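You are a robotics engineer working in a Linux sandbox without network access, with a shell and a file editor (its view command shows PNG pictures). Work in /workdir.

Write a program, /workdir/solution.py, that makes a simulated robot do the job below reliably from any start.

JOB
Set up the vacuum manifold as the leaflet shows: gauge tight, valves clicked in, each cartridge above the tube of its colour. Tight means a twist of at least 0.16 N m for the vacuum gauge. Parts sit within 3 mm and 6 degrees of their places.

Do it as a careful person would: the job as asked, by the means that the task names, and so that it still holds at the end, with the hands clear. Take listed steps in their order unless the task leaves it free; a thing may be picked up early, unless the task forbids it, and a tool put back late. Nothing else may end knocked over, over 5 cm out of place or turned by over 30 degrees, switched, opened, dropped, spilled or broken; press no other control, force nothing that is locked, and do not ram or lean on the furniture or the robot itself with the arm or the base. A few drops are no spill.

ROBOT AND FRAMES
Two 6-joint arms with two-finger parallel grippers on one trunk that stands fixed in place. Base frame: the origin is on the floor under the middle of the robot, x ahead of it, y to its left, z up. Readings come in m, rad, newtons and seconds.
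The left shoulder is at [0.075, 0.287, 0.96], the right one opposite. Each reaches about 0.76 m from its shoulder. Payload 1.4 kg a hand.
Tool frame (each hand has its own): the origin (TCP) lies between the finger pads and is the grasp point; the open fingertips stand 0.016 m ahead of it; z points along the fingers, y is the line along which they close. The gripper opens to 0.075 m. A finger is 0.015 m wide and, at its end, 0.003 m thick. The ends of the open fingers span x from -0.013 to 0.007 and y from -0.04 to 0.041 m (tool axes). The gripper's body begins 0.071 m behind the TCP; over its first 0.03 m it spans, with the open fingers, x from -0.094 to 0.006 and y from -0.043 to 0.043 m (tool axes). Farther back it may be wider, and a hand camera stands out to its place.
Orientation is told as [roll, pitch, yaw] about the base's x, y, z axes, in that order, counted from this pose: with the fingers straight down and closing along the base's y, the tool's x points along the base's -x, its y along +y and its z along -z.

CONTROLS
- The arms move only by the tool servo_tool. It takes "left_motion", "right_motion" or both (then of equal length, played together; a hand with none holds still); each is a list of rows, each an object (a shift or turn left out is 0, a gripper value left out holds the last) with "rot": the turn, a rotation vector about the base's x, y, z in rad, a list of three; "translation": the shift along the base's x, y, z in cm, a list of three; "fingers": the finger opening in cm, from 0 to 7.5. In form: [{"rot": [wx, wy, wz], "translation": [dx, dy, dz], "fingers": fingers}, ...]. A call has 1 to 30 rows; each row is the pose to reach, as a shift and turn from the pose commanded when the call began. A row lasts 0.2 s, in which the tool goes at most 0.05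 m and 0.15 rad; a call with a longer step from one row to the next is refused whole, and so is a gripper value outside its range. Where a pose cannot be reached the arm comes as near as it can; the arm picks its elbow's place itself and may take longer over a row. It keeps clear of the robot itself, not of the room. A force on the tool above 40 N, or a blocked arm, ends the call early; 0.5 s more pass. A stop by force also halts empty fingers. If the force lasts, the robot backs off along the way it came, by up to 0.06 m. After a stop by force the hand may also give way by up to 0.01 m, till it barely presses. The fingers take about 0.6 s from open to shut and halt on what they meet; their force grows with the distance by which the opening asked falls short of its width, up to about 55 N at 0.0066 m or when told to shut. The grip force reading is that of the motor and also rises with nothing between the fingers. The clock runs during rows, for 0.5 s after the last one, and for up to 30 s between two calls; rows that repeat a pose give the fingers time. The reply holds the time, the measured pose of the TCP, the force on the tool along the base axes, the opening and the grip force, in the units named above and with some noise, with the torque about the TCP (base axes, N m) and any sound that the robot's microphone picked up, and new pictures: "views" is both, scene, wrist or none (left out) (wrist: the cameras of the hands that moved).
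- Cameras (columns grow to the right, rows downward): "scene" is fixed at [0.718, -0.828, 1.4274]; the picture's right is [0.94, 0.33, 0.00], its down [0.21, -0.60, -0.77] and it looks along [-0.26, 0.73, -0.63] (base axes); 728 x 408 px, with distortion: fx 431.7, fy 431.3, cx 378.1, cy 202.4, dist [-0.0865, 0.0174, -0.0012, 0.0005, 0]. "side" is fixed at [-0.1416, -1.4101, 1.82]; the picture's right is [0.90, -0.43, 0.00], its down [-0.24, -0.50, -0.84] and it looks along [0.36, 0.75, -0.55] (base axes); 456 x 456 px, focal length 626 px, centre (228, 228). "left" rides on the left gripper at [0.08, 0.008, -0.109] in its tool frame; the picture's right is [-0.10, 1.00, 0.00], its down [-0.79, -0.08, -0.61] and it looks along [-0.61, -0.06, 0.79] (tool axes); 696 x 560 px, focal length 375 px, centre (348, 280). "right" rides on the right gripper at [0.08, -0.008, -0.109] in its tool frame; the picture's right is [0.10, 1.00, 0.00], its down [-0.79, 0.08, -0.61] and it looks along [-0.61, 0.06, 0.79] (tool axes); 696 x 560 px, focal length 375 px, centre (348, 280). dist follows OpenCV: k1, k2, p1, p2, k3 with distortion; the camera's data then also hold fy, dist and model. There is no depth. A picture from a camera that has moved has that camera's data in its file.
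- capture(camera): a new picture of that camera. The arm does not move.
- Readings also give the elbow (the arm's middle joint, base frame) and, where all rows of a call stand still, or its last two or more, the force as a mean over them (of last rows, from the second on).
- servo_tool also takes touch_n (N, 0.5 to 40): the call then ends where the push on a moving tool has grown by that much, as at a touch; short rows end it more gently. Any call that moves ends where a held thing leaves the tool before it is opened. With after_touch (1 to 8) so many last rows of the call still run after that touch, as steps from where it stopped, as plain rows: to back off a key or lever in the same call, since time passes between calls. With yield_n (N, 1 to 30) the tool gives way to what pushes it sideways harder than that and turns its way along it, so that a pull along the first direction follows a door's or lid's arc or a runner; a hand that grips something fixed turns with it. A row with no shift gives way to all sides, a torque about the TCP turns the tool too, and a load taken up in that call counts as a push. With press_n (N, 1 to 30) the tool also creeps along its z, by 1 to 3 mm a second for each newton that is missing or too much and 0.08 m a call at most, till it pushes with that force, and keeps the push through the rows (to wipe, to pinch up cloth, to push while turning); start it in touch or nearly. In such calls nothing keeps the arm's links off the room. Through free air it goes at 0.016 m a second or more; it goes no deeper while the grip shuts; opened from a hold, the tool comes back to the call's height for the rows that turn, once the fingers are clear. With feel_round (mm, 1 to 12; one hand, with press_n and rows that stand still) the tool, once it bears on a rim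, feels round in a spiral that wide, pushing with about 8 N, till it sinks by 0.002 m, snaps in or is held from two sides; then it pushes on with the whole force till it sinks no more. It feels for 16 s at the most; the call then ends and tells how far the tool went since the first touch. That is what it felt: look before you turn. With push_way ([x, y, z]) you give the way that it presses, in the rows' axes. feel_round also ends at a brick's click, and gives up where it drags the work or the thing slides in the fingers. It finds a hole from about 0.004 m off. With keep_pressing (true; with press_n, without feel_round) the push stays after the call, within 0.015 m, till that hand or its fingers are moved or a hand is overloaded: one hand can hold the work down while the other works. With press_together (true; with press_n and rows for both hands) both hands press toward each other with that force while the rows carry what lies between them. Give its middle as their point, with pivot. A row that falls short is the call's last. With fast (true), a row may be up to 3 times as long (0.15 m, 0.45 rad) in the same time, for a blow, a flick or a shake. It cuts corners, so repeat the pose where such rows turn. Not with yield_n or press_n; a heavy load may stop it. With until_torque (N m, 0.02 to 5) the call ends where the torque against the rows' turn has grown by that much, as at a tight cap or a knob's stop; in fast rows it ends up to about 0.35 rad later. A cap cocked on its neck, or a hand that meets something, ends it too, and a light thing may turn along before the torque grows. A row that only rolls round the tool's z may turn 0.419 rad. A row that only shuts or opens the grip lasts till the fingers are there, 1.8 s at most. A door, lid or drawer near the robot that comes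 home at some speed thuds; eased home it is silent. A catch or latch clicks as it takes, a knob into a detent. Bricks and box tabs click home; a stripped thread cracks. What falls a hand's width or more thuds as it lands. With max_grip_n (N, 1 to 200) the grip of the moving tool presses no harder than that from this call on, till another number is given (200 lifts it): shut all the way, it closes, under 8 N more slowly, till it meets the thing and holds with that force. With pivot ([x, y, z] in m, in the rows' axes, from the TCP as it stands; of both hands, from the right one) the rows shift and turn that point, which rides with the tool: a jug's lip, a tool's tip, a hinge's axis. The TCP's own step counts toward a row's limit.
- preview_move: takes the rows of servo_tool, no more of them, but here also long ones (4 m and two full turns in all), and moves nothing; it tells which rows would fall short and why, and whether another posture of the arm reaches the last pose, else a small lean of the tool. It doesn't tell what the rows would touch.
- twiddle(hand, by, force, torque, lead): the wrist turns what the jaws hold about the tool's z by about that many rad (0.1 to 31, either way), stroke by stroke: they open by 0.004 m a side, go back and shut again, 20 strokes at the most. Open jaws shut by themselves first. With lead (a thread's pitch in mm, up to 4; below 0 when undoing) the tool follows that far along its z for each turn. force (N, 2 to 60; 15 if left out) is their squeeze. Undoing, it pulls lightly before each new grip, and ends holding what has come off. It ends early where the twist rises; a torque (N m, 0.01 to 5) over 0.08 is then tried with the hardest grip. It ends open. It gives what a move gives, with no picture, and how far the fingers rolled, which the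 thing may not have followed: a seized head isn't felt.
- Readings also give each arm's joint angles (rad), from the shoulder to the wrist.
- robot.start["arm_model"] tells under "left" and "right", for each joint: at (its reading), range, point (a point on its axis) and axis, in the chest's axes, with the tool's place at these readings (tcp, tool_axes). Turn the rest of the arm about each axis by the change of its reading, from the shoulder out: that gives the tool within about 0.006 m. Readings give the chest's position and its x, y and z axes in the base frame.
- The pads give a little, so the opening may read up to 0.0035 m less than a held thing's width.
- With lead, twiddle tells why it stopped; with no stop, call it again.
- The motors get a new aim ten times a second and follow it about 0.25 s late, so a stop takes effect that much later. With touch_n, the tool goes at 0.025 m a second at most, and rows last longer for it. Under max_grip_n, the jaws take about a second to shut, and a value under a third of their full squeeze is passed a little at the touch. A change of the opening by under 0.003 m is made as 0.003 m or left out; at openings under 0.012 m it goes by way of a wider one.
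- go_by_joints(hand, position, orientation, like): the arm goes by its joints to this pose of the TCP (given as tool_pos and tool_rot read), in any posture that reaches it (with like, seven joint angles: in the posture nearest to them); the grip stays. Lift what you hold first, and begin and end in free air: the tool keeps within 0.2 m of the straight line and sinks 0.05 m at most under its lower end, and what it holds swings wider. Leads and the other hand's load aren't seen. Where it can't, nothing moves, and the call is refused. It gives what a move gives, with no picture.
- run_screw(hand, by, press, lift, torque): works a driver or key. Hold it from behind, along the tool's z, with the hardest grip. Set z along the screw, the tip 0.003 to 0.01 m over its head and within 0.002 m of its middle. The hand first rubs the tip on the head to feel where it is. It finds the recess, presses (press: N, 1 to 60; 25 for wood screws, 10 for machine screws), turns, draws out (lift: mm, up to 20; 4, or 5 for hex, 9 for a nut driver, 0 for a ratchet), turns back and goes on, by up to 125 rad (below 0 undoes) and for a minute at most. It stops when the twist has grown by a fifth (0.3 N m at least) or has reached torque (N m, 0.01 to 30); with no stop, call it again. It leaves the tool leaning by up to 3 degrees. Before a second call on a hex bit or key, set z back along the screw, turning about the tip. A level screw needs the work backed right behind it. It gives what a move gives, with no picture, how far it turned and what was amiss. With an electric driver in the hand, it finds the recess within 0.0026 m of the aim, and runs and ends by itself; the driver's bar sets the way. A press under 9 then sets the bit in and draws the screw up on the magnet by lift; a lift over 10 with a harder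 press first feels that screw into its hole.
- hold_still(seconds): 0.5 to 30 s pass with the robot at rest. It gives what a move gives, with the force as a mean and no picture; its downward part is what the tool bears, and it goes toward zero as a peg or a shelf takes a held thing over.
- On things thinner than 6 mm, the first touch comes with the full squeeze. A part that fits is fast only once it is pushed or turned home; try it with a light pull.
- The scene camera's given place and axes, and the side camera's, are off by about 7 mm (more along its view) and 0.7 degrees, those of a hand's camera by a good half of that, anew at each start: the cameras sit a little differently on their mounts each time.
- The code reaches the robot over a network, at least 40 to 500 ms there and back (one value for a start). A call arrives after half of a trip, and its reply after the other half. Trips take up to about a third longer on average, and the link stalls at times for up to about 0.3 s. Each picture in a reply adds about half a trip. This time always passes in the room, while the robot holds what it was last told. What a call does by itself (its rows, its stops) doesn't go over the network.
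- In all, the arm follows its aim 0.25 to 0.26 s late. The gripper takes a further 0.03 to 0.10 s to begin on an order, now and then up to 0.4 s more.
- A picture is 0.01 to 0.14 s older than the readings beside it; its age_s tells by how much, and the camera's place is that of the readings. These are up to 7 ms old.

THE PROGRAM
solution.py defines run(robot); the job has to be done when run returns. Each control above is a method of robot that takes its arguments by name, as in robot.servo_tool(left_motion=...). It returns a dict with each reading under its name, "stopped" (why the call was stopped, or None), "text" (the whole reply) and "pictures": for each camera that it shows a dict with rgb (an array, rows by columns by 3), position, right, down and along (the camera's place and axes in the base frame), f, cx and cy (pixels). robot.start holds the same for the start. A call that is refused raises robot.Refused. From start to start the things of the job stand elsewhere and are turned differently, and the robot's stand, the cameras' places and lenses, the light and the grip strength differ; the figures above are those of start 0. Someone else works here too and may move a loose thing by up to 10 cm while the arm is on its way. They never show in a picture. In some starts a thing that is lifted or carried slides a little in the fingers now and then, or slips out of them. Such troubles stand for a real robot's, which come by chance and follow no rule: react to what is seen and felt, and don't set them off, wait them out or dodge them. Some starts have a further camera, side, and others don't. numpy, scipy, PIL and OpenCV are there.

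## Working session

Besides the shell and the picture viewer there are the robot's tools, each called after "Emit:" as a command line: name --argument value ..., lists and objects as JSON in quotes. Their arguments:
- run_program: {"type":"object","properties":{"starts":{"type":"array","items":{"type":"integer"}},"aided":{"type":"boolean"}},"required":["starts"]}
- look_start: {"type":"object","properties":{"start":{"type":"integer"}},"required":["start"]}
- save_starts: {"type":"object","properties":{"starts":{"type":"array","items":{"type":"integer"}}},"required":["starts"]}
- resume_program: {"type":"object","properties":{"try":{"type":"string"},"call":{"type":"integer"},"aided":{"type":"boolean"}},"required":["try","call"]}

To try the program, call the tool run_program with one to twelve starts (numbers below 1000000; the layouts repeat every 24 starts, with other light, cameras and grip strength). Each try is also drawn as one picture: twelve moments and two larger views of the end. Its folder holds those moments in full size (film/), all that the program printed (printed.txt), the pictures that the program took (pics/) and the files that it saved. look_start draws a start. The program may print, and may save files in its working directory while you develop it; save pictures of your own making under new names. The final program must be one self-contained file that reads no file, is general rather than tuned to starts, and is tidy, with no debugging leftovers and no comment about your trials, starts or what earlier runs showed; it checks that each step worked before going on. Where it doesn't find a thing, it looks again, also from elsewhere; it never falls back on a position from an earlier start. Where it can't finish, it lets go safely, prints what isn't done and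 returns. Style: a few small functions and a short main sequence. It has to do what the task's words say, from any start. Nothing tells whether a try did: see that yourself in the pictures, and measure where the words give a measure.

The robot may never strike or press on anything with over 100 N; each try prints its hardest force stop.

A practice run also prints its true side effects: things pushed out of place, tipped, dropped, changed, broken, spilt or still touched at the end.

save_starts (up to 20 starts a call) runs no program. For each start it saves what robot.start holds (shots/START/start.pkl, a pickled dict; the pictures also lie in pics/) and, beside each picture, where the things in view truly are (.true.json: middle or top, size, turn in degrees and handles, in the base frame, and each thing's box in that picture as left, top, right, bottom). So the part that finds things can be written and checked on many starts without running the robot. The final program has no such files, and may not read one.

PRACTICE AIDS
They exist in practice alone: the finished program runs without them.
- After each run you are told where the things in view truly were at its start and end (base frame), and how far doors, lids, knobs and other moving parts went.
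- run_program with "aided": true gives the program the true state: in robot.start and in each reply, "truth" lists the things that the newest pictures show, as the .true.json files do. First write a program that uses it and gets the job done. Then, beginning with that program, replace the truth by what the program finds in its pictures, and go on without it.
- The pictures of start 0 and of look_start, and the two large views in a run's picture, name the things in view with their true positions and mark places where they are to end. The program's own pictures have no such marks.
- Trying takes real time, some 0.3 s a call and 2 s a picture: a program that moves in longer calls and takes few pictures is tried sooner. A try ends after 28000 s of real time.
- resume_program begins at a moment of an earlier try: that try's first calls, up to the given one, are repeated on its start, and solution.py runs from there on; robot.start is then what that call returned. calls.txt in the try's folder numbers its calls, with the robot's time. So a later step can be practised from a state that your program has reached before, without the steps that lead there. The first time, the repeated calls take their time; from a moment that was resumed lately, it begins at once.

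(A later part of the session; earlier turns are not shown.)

```bash
cd /workdir; cat src/i_handling.py src/j_job.py
```

```text
# ---------------------------------------------------------------- taking up

IN_HAND = np.array([0.002, 0.0005, 0.002, 0.02, 0.06, 0.02])
LEAST_MATCH, LIGHT_GRIP, FULL_GRIP = 0.4, 25, 200


def plan_for(bench, parts, goal):
    """The easiest plan that brings one of the parts to the goal, or None; and the safest ways to take one up."""
    for pick_limit, limit in (5, 8), (25, 14):
        ways = safest(picks(bench, parts, pick_limit))
        if plan := finish(ways, goal, limit):
            break
    return plan, ways


def neighbours(bench, part, within):
    return [thing for thing in bench.things if thing is not part and not thing.holder
            and thing.shape not in (TANK, LEAFLET) and separation(part, thing) < within]


def spot(bench, arm, part):
    """Fits a part and its neighbours to a close look; gives the motion from where it was thought to be."""
    before, parts, views = part.pose, bench.assembly(part), [bench.look(arm)]
    bench.refit(arm, views, parts)
    log("spot", part.match, part.seen, (part.pose - before)[:3, 3] / MM, np.degrees(rotvec(part.pose @ inv(before))), views=views, things=parts)
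    if best_match(parts) < LEAST_MATCH:
        part.local = part.local @ inv(part.pose) @ before
        if len(parts) == 1:
            part.lose()
        raise Astray(f"the {part.shape.name} isn't where it was")
    for thing in neighbours(bench, part, 40 * MM) if part.pose[2, 2] < 0.9 else ():
        again = fitted(views, Thing(thing.shape, thing.pose), [other for other in bench.things if other is not thing])
        log("  neighbour", thing.shape.name, again.match, again.seen, (again.pose - thing.pose)[:3, 3] / MM)
        if again.match > 0.55 and again.seen > 30:
            thing.local = again.local
    return part.pose @ inv(before)


def approach(bench, plan):
    """Brings the hand to a part as planned, by a look from close by; gives its station there."""
    if any(arm.held for arm in bench.arms):
        raise NoWay("a hand is still full")
    arm, part, pick = plan.room.arm, plan.part, plan.pick
    log("plan", part.shape.name, arm.side, plan.cost, plan.hold.point / MM, plan.hold.cost, plan.pick.cost)
    arm.opening, arm.heard = min(pick.opening, OPEN), ""
    arm.failed.append(pick.tool)
    bench.travel(arm, arm.reach(pick.tool @ shift(z=-BACK)))
    moved = spot(bench, arm, part)
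    tool, far = moved @ pick.tool, norm((moved @ pick.tool - pick.tool)[:3, 3]) > 12 * MM or norm(rotvec(moved)) > 0.25
    if far or crowding(bench.room(arm, PARK, squeeze=1.5 * MM), tool, pick.opening, 0) == np.inf:
        raise Trouble(f"the {part.shape.name} lies otherwise than it seemed")
    try:
        arm.glide(tool @ shift(z=-BACK / 2), calm=False)
        arm.settle(tool, 1.5 * MM)
    except Trouble:
        arm.glide(tool @ shift(z=-BACK), calm=False)
        raise
    return pick._replace(tool=tool, part=moved @ pick.part)


def grasp(bench, plan, force):
    arm, pick = plan.room.arm, approach(bench, plan)
    arm.grip(0, force)
    log("grip", arm.gap / MM, (arm.pose - pick.tool)[:3, 3] / MM)
    if abs(arm.gap - plan.hold.width) > 5 * MM:
        let_go(arm, max(pick.opening, arm.gap + 6 * MM))
        raise Trouble(f"the grip on the {plan.part.shape.name} failed")
    arm.failed.pop()
    return arm, pick


def let_go(arm, opening):
    """Opens the hand where it is, without strain, and draws it back."""
    tool, arm.droop = arm.pose, np.zeros(6)
    arm.glide(tool, calm=False)
    arm.grip(opening)
    arm.glide(tool @ shift(z=-BACK), calm=False)


def lift(bench, arm):
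    arm.glide(shift(z=rise_from(bench.things, arm.held.pose)) @ arm.pose, calm=False)


def take(bench, plan):
    part = plan.part
    arm, part.source = grasp(bench, plan, FULL_GRIP if part.shape in (RACK, COVER) else LIGHT_GRIP)
    part.local, part.holder, part.doubt, arm.held = inv(plan.hold.grip), arm, IN_HAND, part
    lift(bench, arm)
    bench.refit(arm, views := [bench.look(arm)], [])
    log("in hand", arm.gap / MM, part.match, part.seen, (part.local - inv(plan.hold.grip))[:3, 3] / MM, np.degrees(rotvec(part.local @ plan.hold.grip)), views=views, things=[part])
    return arm


def fetch(bench, shape, goal):
    """Takes up a loose part of this shape in a way that suits the goal; gives the arm."""
    for arm in bench.arms:
        if arm.held and arm.held.shape is shape:
            return arm
    for _ in range(5):
        plan, ways = plan_for(bench, bench.loose(shape), goal)
        part = ways[0].part if ways else bench.loose(shape)[0]
        near = [thing for thing in neighbours(bench, part, 25 * MM) if thing.shape in (*CARTRIDGES, VALVE, GAUGE)]
        if all(way.pick.cost > 5 for way in ways) and (easier := picks(bench, near, 7)):
            relocate(bench, easier[0].part)
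        elif plan:
            return take(bench, plan)
        else:
            relocate(bench, part, goal)
    raise Trouble(f"no grip on the {shape.name} suits its place")


# ---------------------------------------------------------------- putting in

ASIDE = np.vstack([np.zeros(3), 1.5 * MM * circle(6)])
PROUD = {GAUGE: 4.3 * MM}
TILTS = (-5, 40, 1, 1), (-5, 18, 1, 1), (4, 18, 1, 1), (4, 6, 1, 0), (2, -23, 1, 0), (0, -25, 0, 0)


def put_station(bench, arm, goal):
    """How the arm gets what it holds to the goal, if need be with a squeeze; or None."""
    grip = inv(arm.held.local)
    station_in = partial(station, shape=arm.held.shape, pose=goal, hold=Hold(0, grip, grip[:3, 3], arm.gap), limit=np.inf)
    return station_in(bench.room(arm, PARK)) or station_in(bench.room(arm, PARK, squeeze=2 * MM))


def way_in(room, put, depth):
    """The tool poses that take the held part through its seat's mouth. The rack goes in rolled, its far end first."""
    arm, grip, ways = room.arm, inv(put.part) @ put.tool, []
    far = -np.sign(grip[0, 3])
    for roll in (0.45, -0.45) if arm.held.shape is RACK else ():
        poses = [put.part @ shift(far * x * MM, 0, depth + z * MM) @ turn(y=0.1 * far * dipped) @ turn(x=roll * rolled) @ grip
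                 for x, z, rolled, dipped in TILTS]
        postures = [arm.solve(pose) for pose in poses]
        if all(posture is not None and room.gaps(posture, arm.gap).min() > 0 for posture in postures):
            ways.append((-min(arm.leeway(posture).min() for posture in postures), poses))
    return min(ways, key=COST)[1] if ways else [shift(z=depth + z * MM) @ put.tool for z in (2.5, -1)]


def landmarks(bench, base):
    """The things by which a seat is found in the pictures."""
    things = [base.holder, base] if base.shape is VALVE else [base]
    things += [thing for thing in bench.things if thing.holder is base and thing.shape is RACK]
    for thing in things:
        thing.doubt = SNUG if thing.shape is VALVE else KNOWN
    return things


def line_up(bench, arm, base, seat, depth):
    """Brings the held part over its seat, by the cameras of both hands; gives the tool's station, or None."""
    part, other, marks = arm.held, bench.other(arm), landmarks(bench, base)
    if not (put := put_station(bench, arm, base.pose @ seat)):
        raise NoWay(f"the {part.shape.name} lies badly in the hand")
    seat, rise, over = inv(base.pose) @ put.part, rise_from(bench.things, put.part), shift(z=depth + 12 * MM)
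    poses = shift(z=rise) @ put.tool, put.tool, put.tool @ shift(z=-BACK), *way_in(bench.room(arm, PARK), put, depth)[::4]
    coming = [arm.reach(pose) for pose in poses]
    bench.travel(arm, coming[0])
    arm.glide(over @ put.tool)
    foot = part.shape.skin[part.shape.skin[:, 2] < 30 * MM]
    mouth = np.vstack([apply(shift(z=z) @ put.part, foot[::1 + len(foot) // 20]) for z in (0, depth)])
    bench.observe(other, mouth, coming, mouth.mean(0) - (arm.pose @ MOUNTS[arm.side])[:3, 3], (part, *marks))
    for _ in range(4):
        bench.refit(arm, views := [bench.look(arm), bench.look(other)], marks)
        tool, miss = base.pose @ seat @ inv(part.local), inv(over @ base.pose @ seat) @ part.pose
        log("line up", part.match, [mark.match for mark in marks], miss[:3, 3] / MM, np.degrees(rotvec(miss)), "vs plan", (tool - put.tool)[:3, 3] / MM, views=views, things=[part, *marks])
        if best_match(marks) < LEAST_MATCH:
            raise Astray(f"the {marks[0].shape.name} isn't where it was")
        if part.match < 0.3:
            raise NoWay(f"it isn't clear how the {part.shape.name} lies in the hand")
        if norm((tool - put.tool)[:3, 3]) > 12 * MM or norm(rotvec(tool @ inv(put.tool))) > 0.15:
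            break
        if norm(miss[:3, 3]) < 3 * MM:
            return put._replace(tool=tool, part=base.pose @ seat)
        arm.settle(over @ tool, 1.5 * MM)
    return None


def lower(bench, arm, put, depth, asides):
    """Lowers the held part into its seat, a little aside each time that it catches; tells whether it is in."""
    def sinks(poses, height):
        for way, push in (poses, None), (poses[-1:], (-2 * UP, arm.held.local[:3, 3])):
            arm.glide(*way, push=push, step=4 * MM)
            log("  lowered", height / MM, bool(push), (arm.held.pose - put.part)[:3, 3] / MM, np.degrees(rotvec(arm.held.pose @ inv(put.part))))
            if (arm.held.pose - put.part)[2, 3] < height - 2 * MM * (not push):
                return True
        return False

    path = way_in(bench.room(arm), put, depth)
    inside = min(depth - 2.2 * MM, (path[-1] - put.tool)[2, 3] + 5 * MM)
    for aside in asides:
        first, *onward, last = [shift(*aside) @ pose for pose in (*path, shift(z=-MM) @ put.tool)]
        arm.settle(first, 0.8 * MM)
        if sinks(onward, inside) and sinks([last], PROUD.get(arm.held.shape, MM) + 2 * MM):
            return True
        arm.glide(shift(z=depth + 5 * MM) @ last, calm=False)
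    arm.glide(shift(z=depth + 12 * MM) @ put.tool)
    return False


def insert(bench, arm, base, seat, depth):
    """Puts the held part into a seat of that depth; gives the tool's station."""
    for spread in 1, 1, 2, 2:
        if (put := line_up(bench, arm, base, seat, depth)) and lower(bench, arm, put, depth, spread * ASIDE):
            return put
    raise NoWay(f"the {arm.held.shape.name} doesn't go in")


# ---------------------------------------------------------------- setting aside

SPARE_AREA = np.array([[0.31, -0.46], [0.60, 0.44]])


def spare_places(bench, part, keep_clear=()):
    """Free places for a part, those first where it lies best for the next grip."""
    others = [thing for thing in bench.things if thing is not part] + list(keep_clear)
    if part.shape in TUBES:
        slots = (bench.loose(STAND)[0].pose @ slot for slot in SLOTS)
        yield from (slot for slot in slots if overlap(Thing(part.shape, slot), others) < 0.4)
        return
    heights = np.array([thing.pose[2, 3] - TABLE + thing.shape.bounds[1, 2] * max(thing.pose[2, 2], 0.2) for thing in others])
    needs, places = 15 * MM + heights.clip(max=0.11) * (0.1 if part.shape in (COVER, RACK) else 0.7), []
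    for x, y, yaw in bench.random.uniform((*SPARE_AREA[0], -np.pi), (*SPARE_AREA[1], np.pi), (3000, 3)):
        out = min((np.array([x, y, 0.96]) - shoulder(side) for side in SIGN), key=norm)
        best = bench.kit[KIT.index(TANK)].pose[:3, 0] if part.shape in (COVER, RACK) else unit(out)
        along = best @ turn(z=yaw)[:3, 0]
        awry = 0 if part.shape is GAUGE else 1 - (along if part.shape is COVER else max(along, -0.9 * along))
        places.append((4 * awry + ((norm(out) - 0.38) / 0.1) ** 2, shift(x, y) @ turn(z=yaw) @ resting(part.shape)))
    for _, place in sorted(places, key=COST):
        points = apply(place, part.shape.skin[::3])
        inside = (points[:, :2] > SPARE_AREA[0] - 20 * MM).all() and (points[:, :2] < SPARE_AREA[1] + 20 * MM).all()
        if inside and all(other.distance(points, need).min() >= need for other, need in zip(others, needs)):
            yield place


def set_down(bench, arm, places):
    """Leaves what the arm holds at the first of the places that it can reach, or else where it came from."""
    part = arm.held
    put = next((put for put in map(partial(put_station, bench, arm), places) if put and put.cost < 12), part.source)
    if part.shape in TUBES and put is not part.source:
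        stand = bench.loose(STAND)[0]
        put = insert(bench, arm, stand, inv(stand.pose) @ put.part, 16 * MM)
    else:
        bench.travel(arm, arm.reach(shift(z=rise_from(bench.things, put.part)) @ put.tool))
        bench.refit(arm, [bench.look(arm)], [])
        arm.glide(put.tool if put is part.source else put.part @ inv(part.local))
    part.local, part.holder, arm.held = put.part, None, None
    let_go(arm, put.opening)
    log("set down", part.shape.name, part.centre)


def sweeps(bench, part):
    """Paths of the fingertips that sweep a lying part into freer room, the best first.

    They come down behind it or, where it lies along a wall, wedge in between.
    """
    ways, foot, top = [], part.centre * (1, 1, 0) + (TABLE + 2 * MM) * UP, 2 * (part.centre[2] - TABLE) * UP
    for way in circle(16):
        ghosts = [Thing(part.shape, shift(*length * MM * way) @ part.pose) for length in (15, 30, 45, 80)]
        gaps = [min(separation(ghost, other) for other in bench.things) for ghost in ghosts]
        astray, endwise = norm(ghosts[2].centre[:2] - ghosts[2].centre[:2].clip(*SPARE_AREA)), abs(way @ part.pose[:3, 2])
        back = foot - way * MM * np.sum(part.distance(part.centre - np.outer(np.arange(50) * MM, way)) < 0)
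        cost = 10 * MM * (endwise + bench.random.random()) + astray - np.clip(gaps[2:], 0, 30 * MM).mean()
        for extra, above, below in ((0, -7, -7), (10 * MM, 2.5, 6))[:(min(gaps[:3]) > -MM) * (1 + (endwise < 0.5))]:
            path = np.array([back + top + above * MM * way, back + below * MM * way, back + 38 * MM * way])
            if min(thing.distance(path).min() for thing in bench.things) > MM:
                ways.append((cost + extra, path))
    return [path for _, path in sorted(ways, key=COST)]


def sweep(bench, part):
    """Sweeps a small part out of a nook with the shut fingertips."""
    part.lose()
    rooms = [bench.room(arm, PARK) for arm in bench.arms]
    leans = sorted(bench.random.uniform((-0.6, -0.6, -np.pi), (0.6, 0.6, np.pi), (150, 3)), key=lambda lean: norm(lean[:2]))
    for path, (x, y, yaw), room in itertools.product(sweeps(bench, part)[:8], leans, rooms):
        tools = [shift(*tip) @ turn(x, y) @ turn(z=yaw) @ DOWN @ shift(z=-16 * MM) for tip in path]
        if all(strain(room.arm, tool, 0) < 3 and crowding(room, tool, 2 * MM, 0) < 3 for tool in tools):
            pick = approach(bench, Plan(0, room, part, Hold(0, None, path[0], 0), Station(0, tools[0], 2 * MM, part.pose, 0), None))
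            tools = [shift(*(pick.tool - tools[0])[:2, 3]) @ tool for tool in tools]
            room.arm.glide(tools[1], push=(-UP, np.zeros(3)), step=3 * MM)
            room.arm.glide(tools[2], step=3 * MM)
            room.arm.glide(tools[-1] @ shift(z=-BACK), calm=False)
            part.local = shift(*(path[2] - path[0])[:2]) @ part.pose
            log("swept", part.shape.name, path[2] - path[0])
            return


def relocate(bench, part, goal=None, keep_clear=()):
    """Moves a part to where it is out of the way, and easy to take for its goal."""
    def suits(plan):
        return goal is None or finish(picks(bench, [Thing(part.shape, plan.put.part)], SAFE), goal, 12)

    ways = safest(picks(bench, [part], 25))
    plans = (finish(ways, place, ways[0].cost + 5) for place in spare_places(bench, part, keep_clear) if ways)
    plans, others = itertools.tee(itertools.islice(filter(None, plans), 25))
    if plan := next(filter(suits, plans), None) or next(others, None):
        return set_down(bench, take(bench, plan), itertools.chain([plan.put.part], spare_places(bench, part, keep_clear)))
    if part.shape not in (COVER, RACK) and part.centre[2] < TABLE + 18 * MM:
        sweep(bench, part)
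    raise Astray(f"no hand gets at the {part.shape.name}")


# ---------------------------------------------------------------- sliding the tank

WORK_DISTANCE, NEAR_ENOUGH, FEET = 0.40, 25 * MM, 116 * MM


def inspect(bench, tank):
    """Looks at the tank and at all that is mounted on it with both cameras."""
    parts = bench.assembly(tank)
    points = np.vstack([apply(part.pose, part.shape.skin[::60]) for part in parts])
    for arm in bench.arms:
        bench.observe(arm, points, but=parts)
    before, views = tank.local, [bench.look(arm) for arm in bench.arms]
    for reaches in (12, 8, 5, 3, 2, 1.5), (35, 25, 18, 12, 8, 5, 3, 2, 1.5):
        bench.refit(bench.arms[0], views, parts, reaches)
        log("inspect", tank.pose[:2, 3], np.degrees(heading(tank.pose[:3, 0])), (tank.pose - before)[:2, 3] / MM, [(part.shape.name[:7], round(part.match, 2), part.seen) for part in parts], views=views, things=parts)
        if best_match(parts) > 0.55:
            break
    if best_match(parts) < LEAST_MATCH:
        tank.local = before
        raise Astray("the tank isn't where it was")
    for part in parts:
        if part.shape in CARTRIDGES and part.seen > 20 and part.match < 0.25:
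            part.lose()
            raise Astray(f"the {part.shape.name} has left its valve")


def slide(bench, arm, tank, goal, force, opening):
    """Slides the tank, which the hand grips or touches, over the table to the goal."""
    start = arm.pose
    end = goal @ inv(tank.pose) @ start
    way = (end - start)[:3, 3]
    with suppress(Trouble):
        arm.glide(end, calm=False, push=(force * unit(way) + 1.5 * UP, np.zeros(3)), step=3 * MM)
    tank.local = blend(tank.pose, goal, (arm.pose - start)[:3, 3] @ way / (way @ way))
    log("slid", way / MM, (arm.pose - start)[:3, 3] / MM, np.degrees(rotvec(arm.pose @ inv(start))), "force", np.array(arm.reply[arm.side + "_ft_force"]))
    let_go(arm, opening)
    inspect(bench, tank)


def draw_near(bench, tank):
    """Draws the open tank towards the robot, so that the hands reach its top and the parts behind it."""
    stands = [thing for thing in bench.things if thing.shape is STAND]
    ghosts = (Thing(TANK, shift(x=-way) @ tank.pose) for way in np.arange(0, tank.pose[0, 3] - WORK_DISTANCE, 5 * MM))
    lane = list(itertools.takewhile(lambda ghost: all(separation(stand, ghost) > 8 * MM for stand in stands), ghosts))
    if len(lane) * 5 * MM < NEAR_ENOUGH or any(thing.shape is COVER and thing.holder for thing in bench.kit):
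        return
    lane, bench.home = lane[::-6], tank.pose if bench.home is None else bench.home
    for part in [thing for thing in bench.things if thing.shape in (*SLIM, GAUGE, COVER) and not thing.holder]:
        need = (8 if part.shape is COVER else 22) * MM
        if separation(part, lane[0]) < need or min(separation(part, ghost) for ghost in lane) < 6 * MM:
            relocate(bench, part, keep_clear=lane)
    if not (plan := plan_for(bench, [tank], lane[0].pose)[0]):
        raise Astray("no hand gets at the tank")
    bench.travel(bench.other(plan.room.arm), PARK)
    arm, pick = grasp(bench, plan, FULL_GRIP)
    slide(bench, arm, tank, lane[0].pose, 9.5, pick.opening)


def separation(one, other):
    return other.distance(apply(one.pose, one.shape.skin)).min()


def touches(end, front):
    """The ways to set the shut fingertips before one end of the tank's front wall."""
    point = np.array([108 * end, 47.5 * front, 50]) * MM
    before = shift(*point) @ turn(z=-front * np.pi / 2) @ shift(x=-10 * MM)
    return [Hold(2 * yaw ** 2 + (lean - 1.2) ** 2, before @ turn(z=yaw) @ turn(y=-lean) @ DOWN @ turn(z=spin) @ shift(z=-16 * MM), point, 0)
            for yaw in (0, -0.4, 0.4, -0.8, 0.8) for lean in (0.5, 0.6, 0.7, 0.9) for spin in (0, -0.8, 0.8, -1.57, 1.57)]


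def push_end(bench, tank, end, front, step):
    """Pushes one end of the tank away by a step, with the hand well clear of the cover; it turns about its other feet."""
    def drawback(plan):
        arm, tool = plan.room.arm, touch @ plan.pick.tool
        cost = plan.cost + strain(arm, tool, 0) + strain(arm, motion @ tool, 0)
        return cost if cost == np.inf else cost - 500 * Room(arm, bench.assembly(tank)[1:], [], 0).gaps(arm.reach(tool), 2 * MM).min(initial=1)

    pivot, touch = tank.pose @ shift(x=-end * FEET), shift(*-8 * MM * front * tank.pose[:3, 1])
    motion = pivot @ turn(z=-end * front * step / (2 * FEET)) @ inv(pivot)
    plan = min(picks(bench, [tank], 25, touches(end, front)), key=drawback, default=None)
    if not plan or drawback(plan) == np.inf:
        raise Astray("no hand gets at the tank")
    bench.travel(bench.other(plan.room.arm), PARK)
    arm, pick = plan.room.arm, approach(bench, plan._replace(pick=plan.pick._replace(opening=2 * MM)))
    arm.glide(touch @ pick.tool, calm=False)
    slide(bench, arm, tank, motion @ tank.pose, 8, pick.opening)


def push_back(bench):
    """Walks the tank back to where it stood, one end at a time."""
    for _ in range(8) if bench.home is not None else ():
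        tank, front = bench.loose(TANK)[0], -np.sign(bench.home[0, 1])
        misses = {end: front * apply(inv(bench.home) @ tank.pose, (end * FEET, 0, 0))[1] for end in (1, -1)}
        end = max(misses, key=misses.get)
        log("push back", misses[1] / MM, misses[-1] / MM, (tank.pose - bench.home)[:2, 3] / MM)
        if misses[end] < NEAR_ENOUGH:
            return
        push_end(bench, tank, end, front, min(misses[end] - 5 * MM, misses[end] - misses[-end] + 45 * MM))


# ---------------------------------------------------------------- making parts fast

TIGHT, CLEAR_OF_GAUGE = 0.2, 46 * MM


def leave(bench, arm, part, put):
    part.fast = True


def push_home(bench, arm, part, put):
    arm.press((inv(put.tool) @ put.part)[:3, 3], 8)
    part.fast = True


def click(bench, arm, part, put):
    """Presses a valve till it snaps in, if this grip is strong enough for that."""
    tip = (inv(put.tool) @ put.part)[:3, 3]
    try:
        for force in (25, 32) if arm.strength(arm.pose, tip) > 24 else ():
            if "snap" not in arm.heard:
                arm.grip(0)
                arm.press(tip, force)
                log("pressed", "snap" in arm.heard, (arm.pose - put.tool)[:3, 3] / MM, arm.gap / MM)
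    finally:
        part.fast = "snap" in arm.heard


def arc(room, put, way):
    """The tool's poses as it turns one way about the part's axis, as far as it freely can."""
    poses = []
    for angle in np.arange(0.1, 1.15, 0.1):
        pose = put.part @ turn(z=way * angle) @ inv(put.part) @ put.tool
        posture = room.arm.solve(pose)
        if posture is None or room.arm.leeway(posture).min() < 0.15 or room.gaps(posture, CLEAR_OF_GAUGE).min() < MM:
            break
        poses.append(pose)
    return poses


def screw(bench, arm, part, put):
    """Turns the gauge on, stroke by stroke, till it stands a twist well over what is asked for."""
    def twists(force):
        arm.grip(CLEAR_OF_GAUGE)
        arm.glide(*stroke[::-1], calm=False)
        if force:
            arm.grip(0, force)
        for half in np.array_split(stroke, 2):
            arm.glide(*half, calm=False)
            yield arm.reply[arm.side + "_wrist_torque"][2]

    bench.travel(bench.other(arm), PARK)
    room = bench.room(arm)
    onward = [put.tool] + arc(room, put, -1)
    stroke = arc(room, put, 1)[::-1] + onward
    log("stroke", len(stroke), len(onward))
    if len(stroke) < 6:
        return
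    arm.glide(*onward, calm=False)
    friction = np.array(list(twists(0)))
    for turned in np.arange(0, 6, 0.1 * (len(stroke) - 1) / (2 * np.pi)):
        twist = list(twists(max(28, 7 * turned))) - friction
        log("twist", turned, friction, twist, arm.gap / MM, (arm.pose - stroke[-1])[:3, 3] / MM)
        part.fast = arm.gap > 30 * MM and twist.min() > TIGHT
        if part.fast or arm.gap < 30 * MM:
            break
    arm.grip(CLEAR_OF_GAUGE)
    arm.glide(*onward[::-1], calm=False)


def regrip(bench, part):
    """Grips a part in its seat anew; a valve so that the arm can press hard."""
    def weakness(plan):
        return 30 - min(30, plan.room.arm.strength(plan.pick.tool, inv(plan.hold.grip)[:3, 3])) if part.shape is VALVE else 0

    if not (plans := picks(bench, [part], 25)):
        raise Astray(f"no hand gets at the {part.shape.name}")
    return grasp(bench, min(plans, key=lambda plan: plan.cost + weakness(plan)), FULL_GRIP)


def check_seat(bench, arm, part):
    """Sees whether a part that was let go sits at its place."""
    seat, part.doubt = shift(*np.multiply(part.place, MM)), SEATED
    views, part.local = [bench.look(arm), bench.look(bench.other(arm))], seat
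    bench.refit(arm, views, [mark for mark in landmarks(bench, part.holder) if mark is not part] + [part])
    miss = inv(seat) @ part.local
    log("seated", part.shape.name, part.fast, part.match, part.seen, miss[:3, 3] / MM, np.degrees(rotvec(miss)), views=views, things=[part, part.holder])
    if part.match < 0.2 or part.shape not in (GAUGE, VALVE) and (norm(miss[:3, 3]) > 4 * MM or miss[2, 2] < np.cos(0.12)):
        part.lose()
        raise Astray(f"the {part.shape.name} doesn't sit at its place")
    part.local = seat


# ---------------------------------------------------------------- the job

def mount(bench, shape, base, place, depth, fasten=leave):
    """Sees to it that a part of this shape sits fast at a place (mm) of the base; gives the part."""
    part, seat = next((thing for thing in bench.kit if thing.holder is base and thing.place == place), None), shift(*np.multiply(place, MM))
    for _ in range(3):
        if part and part.fast:
            return part
        keep("mount", shape.name)
        if part:
            arm, put = regrip(bench, part)
        else:
            arm = fetch(bench, shape, base.pose @ seat)
            part, put = arm.held, insert(bench, arm, base, seat, depth * MM)
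            part.local, part.holder, part.place, arm.held = seat, base, place, None
        fasten(bench, arm, part, put)
        let_go(arm, max(put.opening, arm.opening))
        check_seat(bench, arm, part)
    raise Trouble(f"the {shape.name} isn't fast")


def assemble(bench):
    """The steps of the leaflet; those that are done are passed over."""
    tank = bench.loose(TANK)[0]
    rack = mount(bench, RACK, tank, (0, 0, 11), 98)
    draw_near(bench, tank)
    for tube, x in zip(TUBES, PLACES):
        mount(bench, tube, rack, (x, 0, 4), 48)
    cover = mount(bench, COVER, tank, (0, 0, 83), 26)
    mount(bench, GAUGE, cover, (110, 0, 42), 8.5, screw)
    valves = [mount(bench, VALVE, cover, (x, 0, 42), 9, click) for x in PLACES]
    for cartridge, valve in zip(CARTRIDGES, valves):
        mount(bench, cartridge, valve, (0, 0, 21), 10, push_home)
    keep("assembled")
    inspect(bench, tank)
    push_back(bench)


def look_round(bench):
    take_stock(bench)
    if any(thing.lost for thing in bench.kit):
        take_stock(bench)


def empty_hands(bench):
    for arm in bench.arms:
        if arm.held:
            set_down(bench, arm, spare_places(bench, arm.held))


def park(bench):
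    for arm in bench.arms:
        bench.travel(arm, PARK)


def recover(bench, trouble):
    """Frees the hands from what they are at, and deals with the trouble's cause."""
    for arm in bench.arms:
        with suppress(NoWay):
            if arm.held:
                lift(bench, arm)
            elif not arm.opening:
                let_go(arm, arm.gap + 14 * MM)
    if isinstance(trouble, Astray):
        take_stock(bench)
    if isinstance(trouble, NoWay):
        empty_hands(bench)


def persist(bench, task, patience=12):
    """Does a task, and takes it up again after each trouble for as long as the job gets on."""
    failures, trouble = Counter(), None
    while True:
        try:
            if trouble:
                recover(bench, trouble)
            return task(bench)
        except Trouble as new:
            trouble, done, bench.surveying = new, sum(thing.fast for thing in bench.kit), False
            failures[done] += 1
            log("TROUBLE", type(trouble).__name__, trouble, trouble=trouble)
            print(f"{task.__name__}: {trouble}")
            if failures[done] == patience:
                print(f"{task.__name__}: given up")
                return recover_quietly(bench)


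def recover_quietly(bench):
    with suppress(Trouble):
        recover(bench, None)


def run(robot):
    bench = Bench(robot)
    for task in look_round, assemble, empty_hands, push_back, park:
        persist(bench, task)
    if left := [thing.shape.name for thing in bench.kit if not thing.fast and thing.shape not in (TANK, STAND, LEAFLET)]:
        print("Not done:", ", ".join(left))
```

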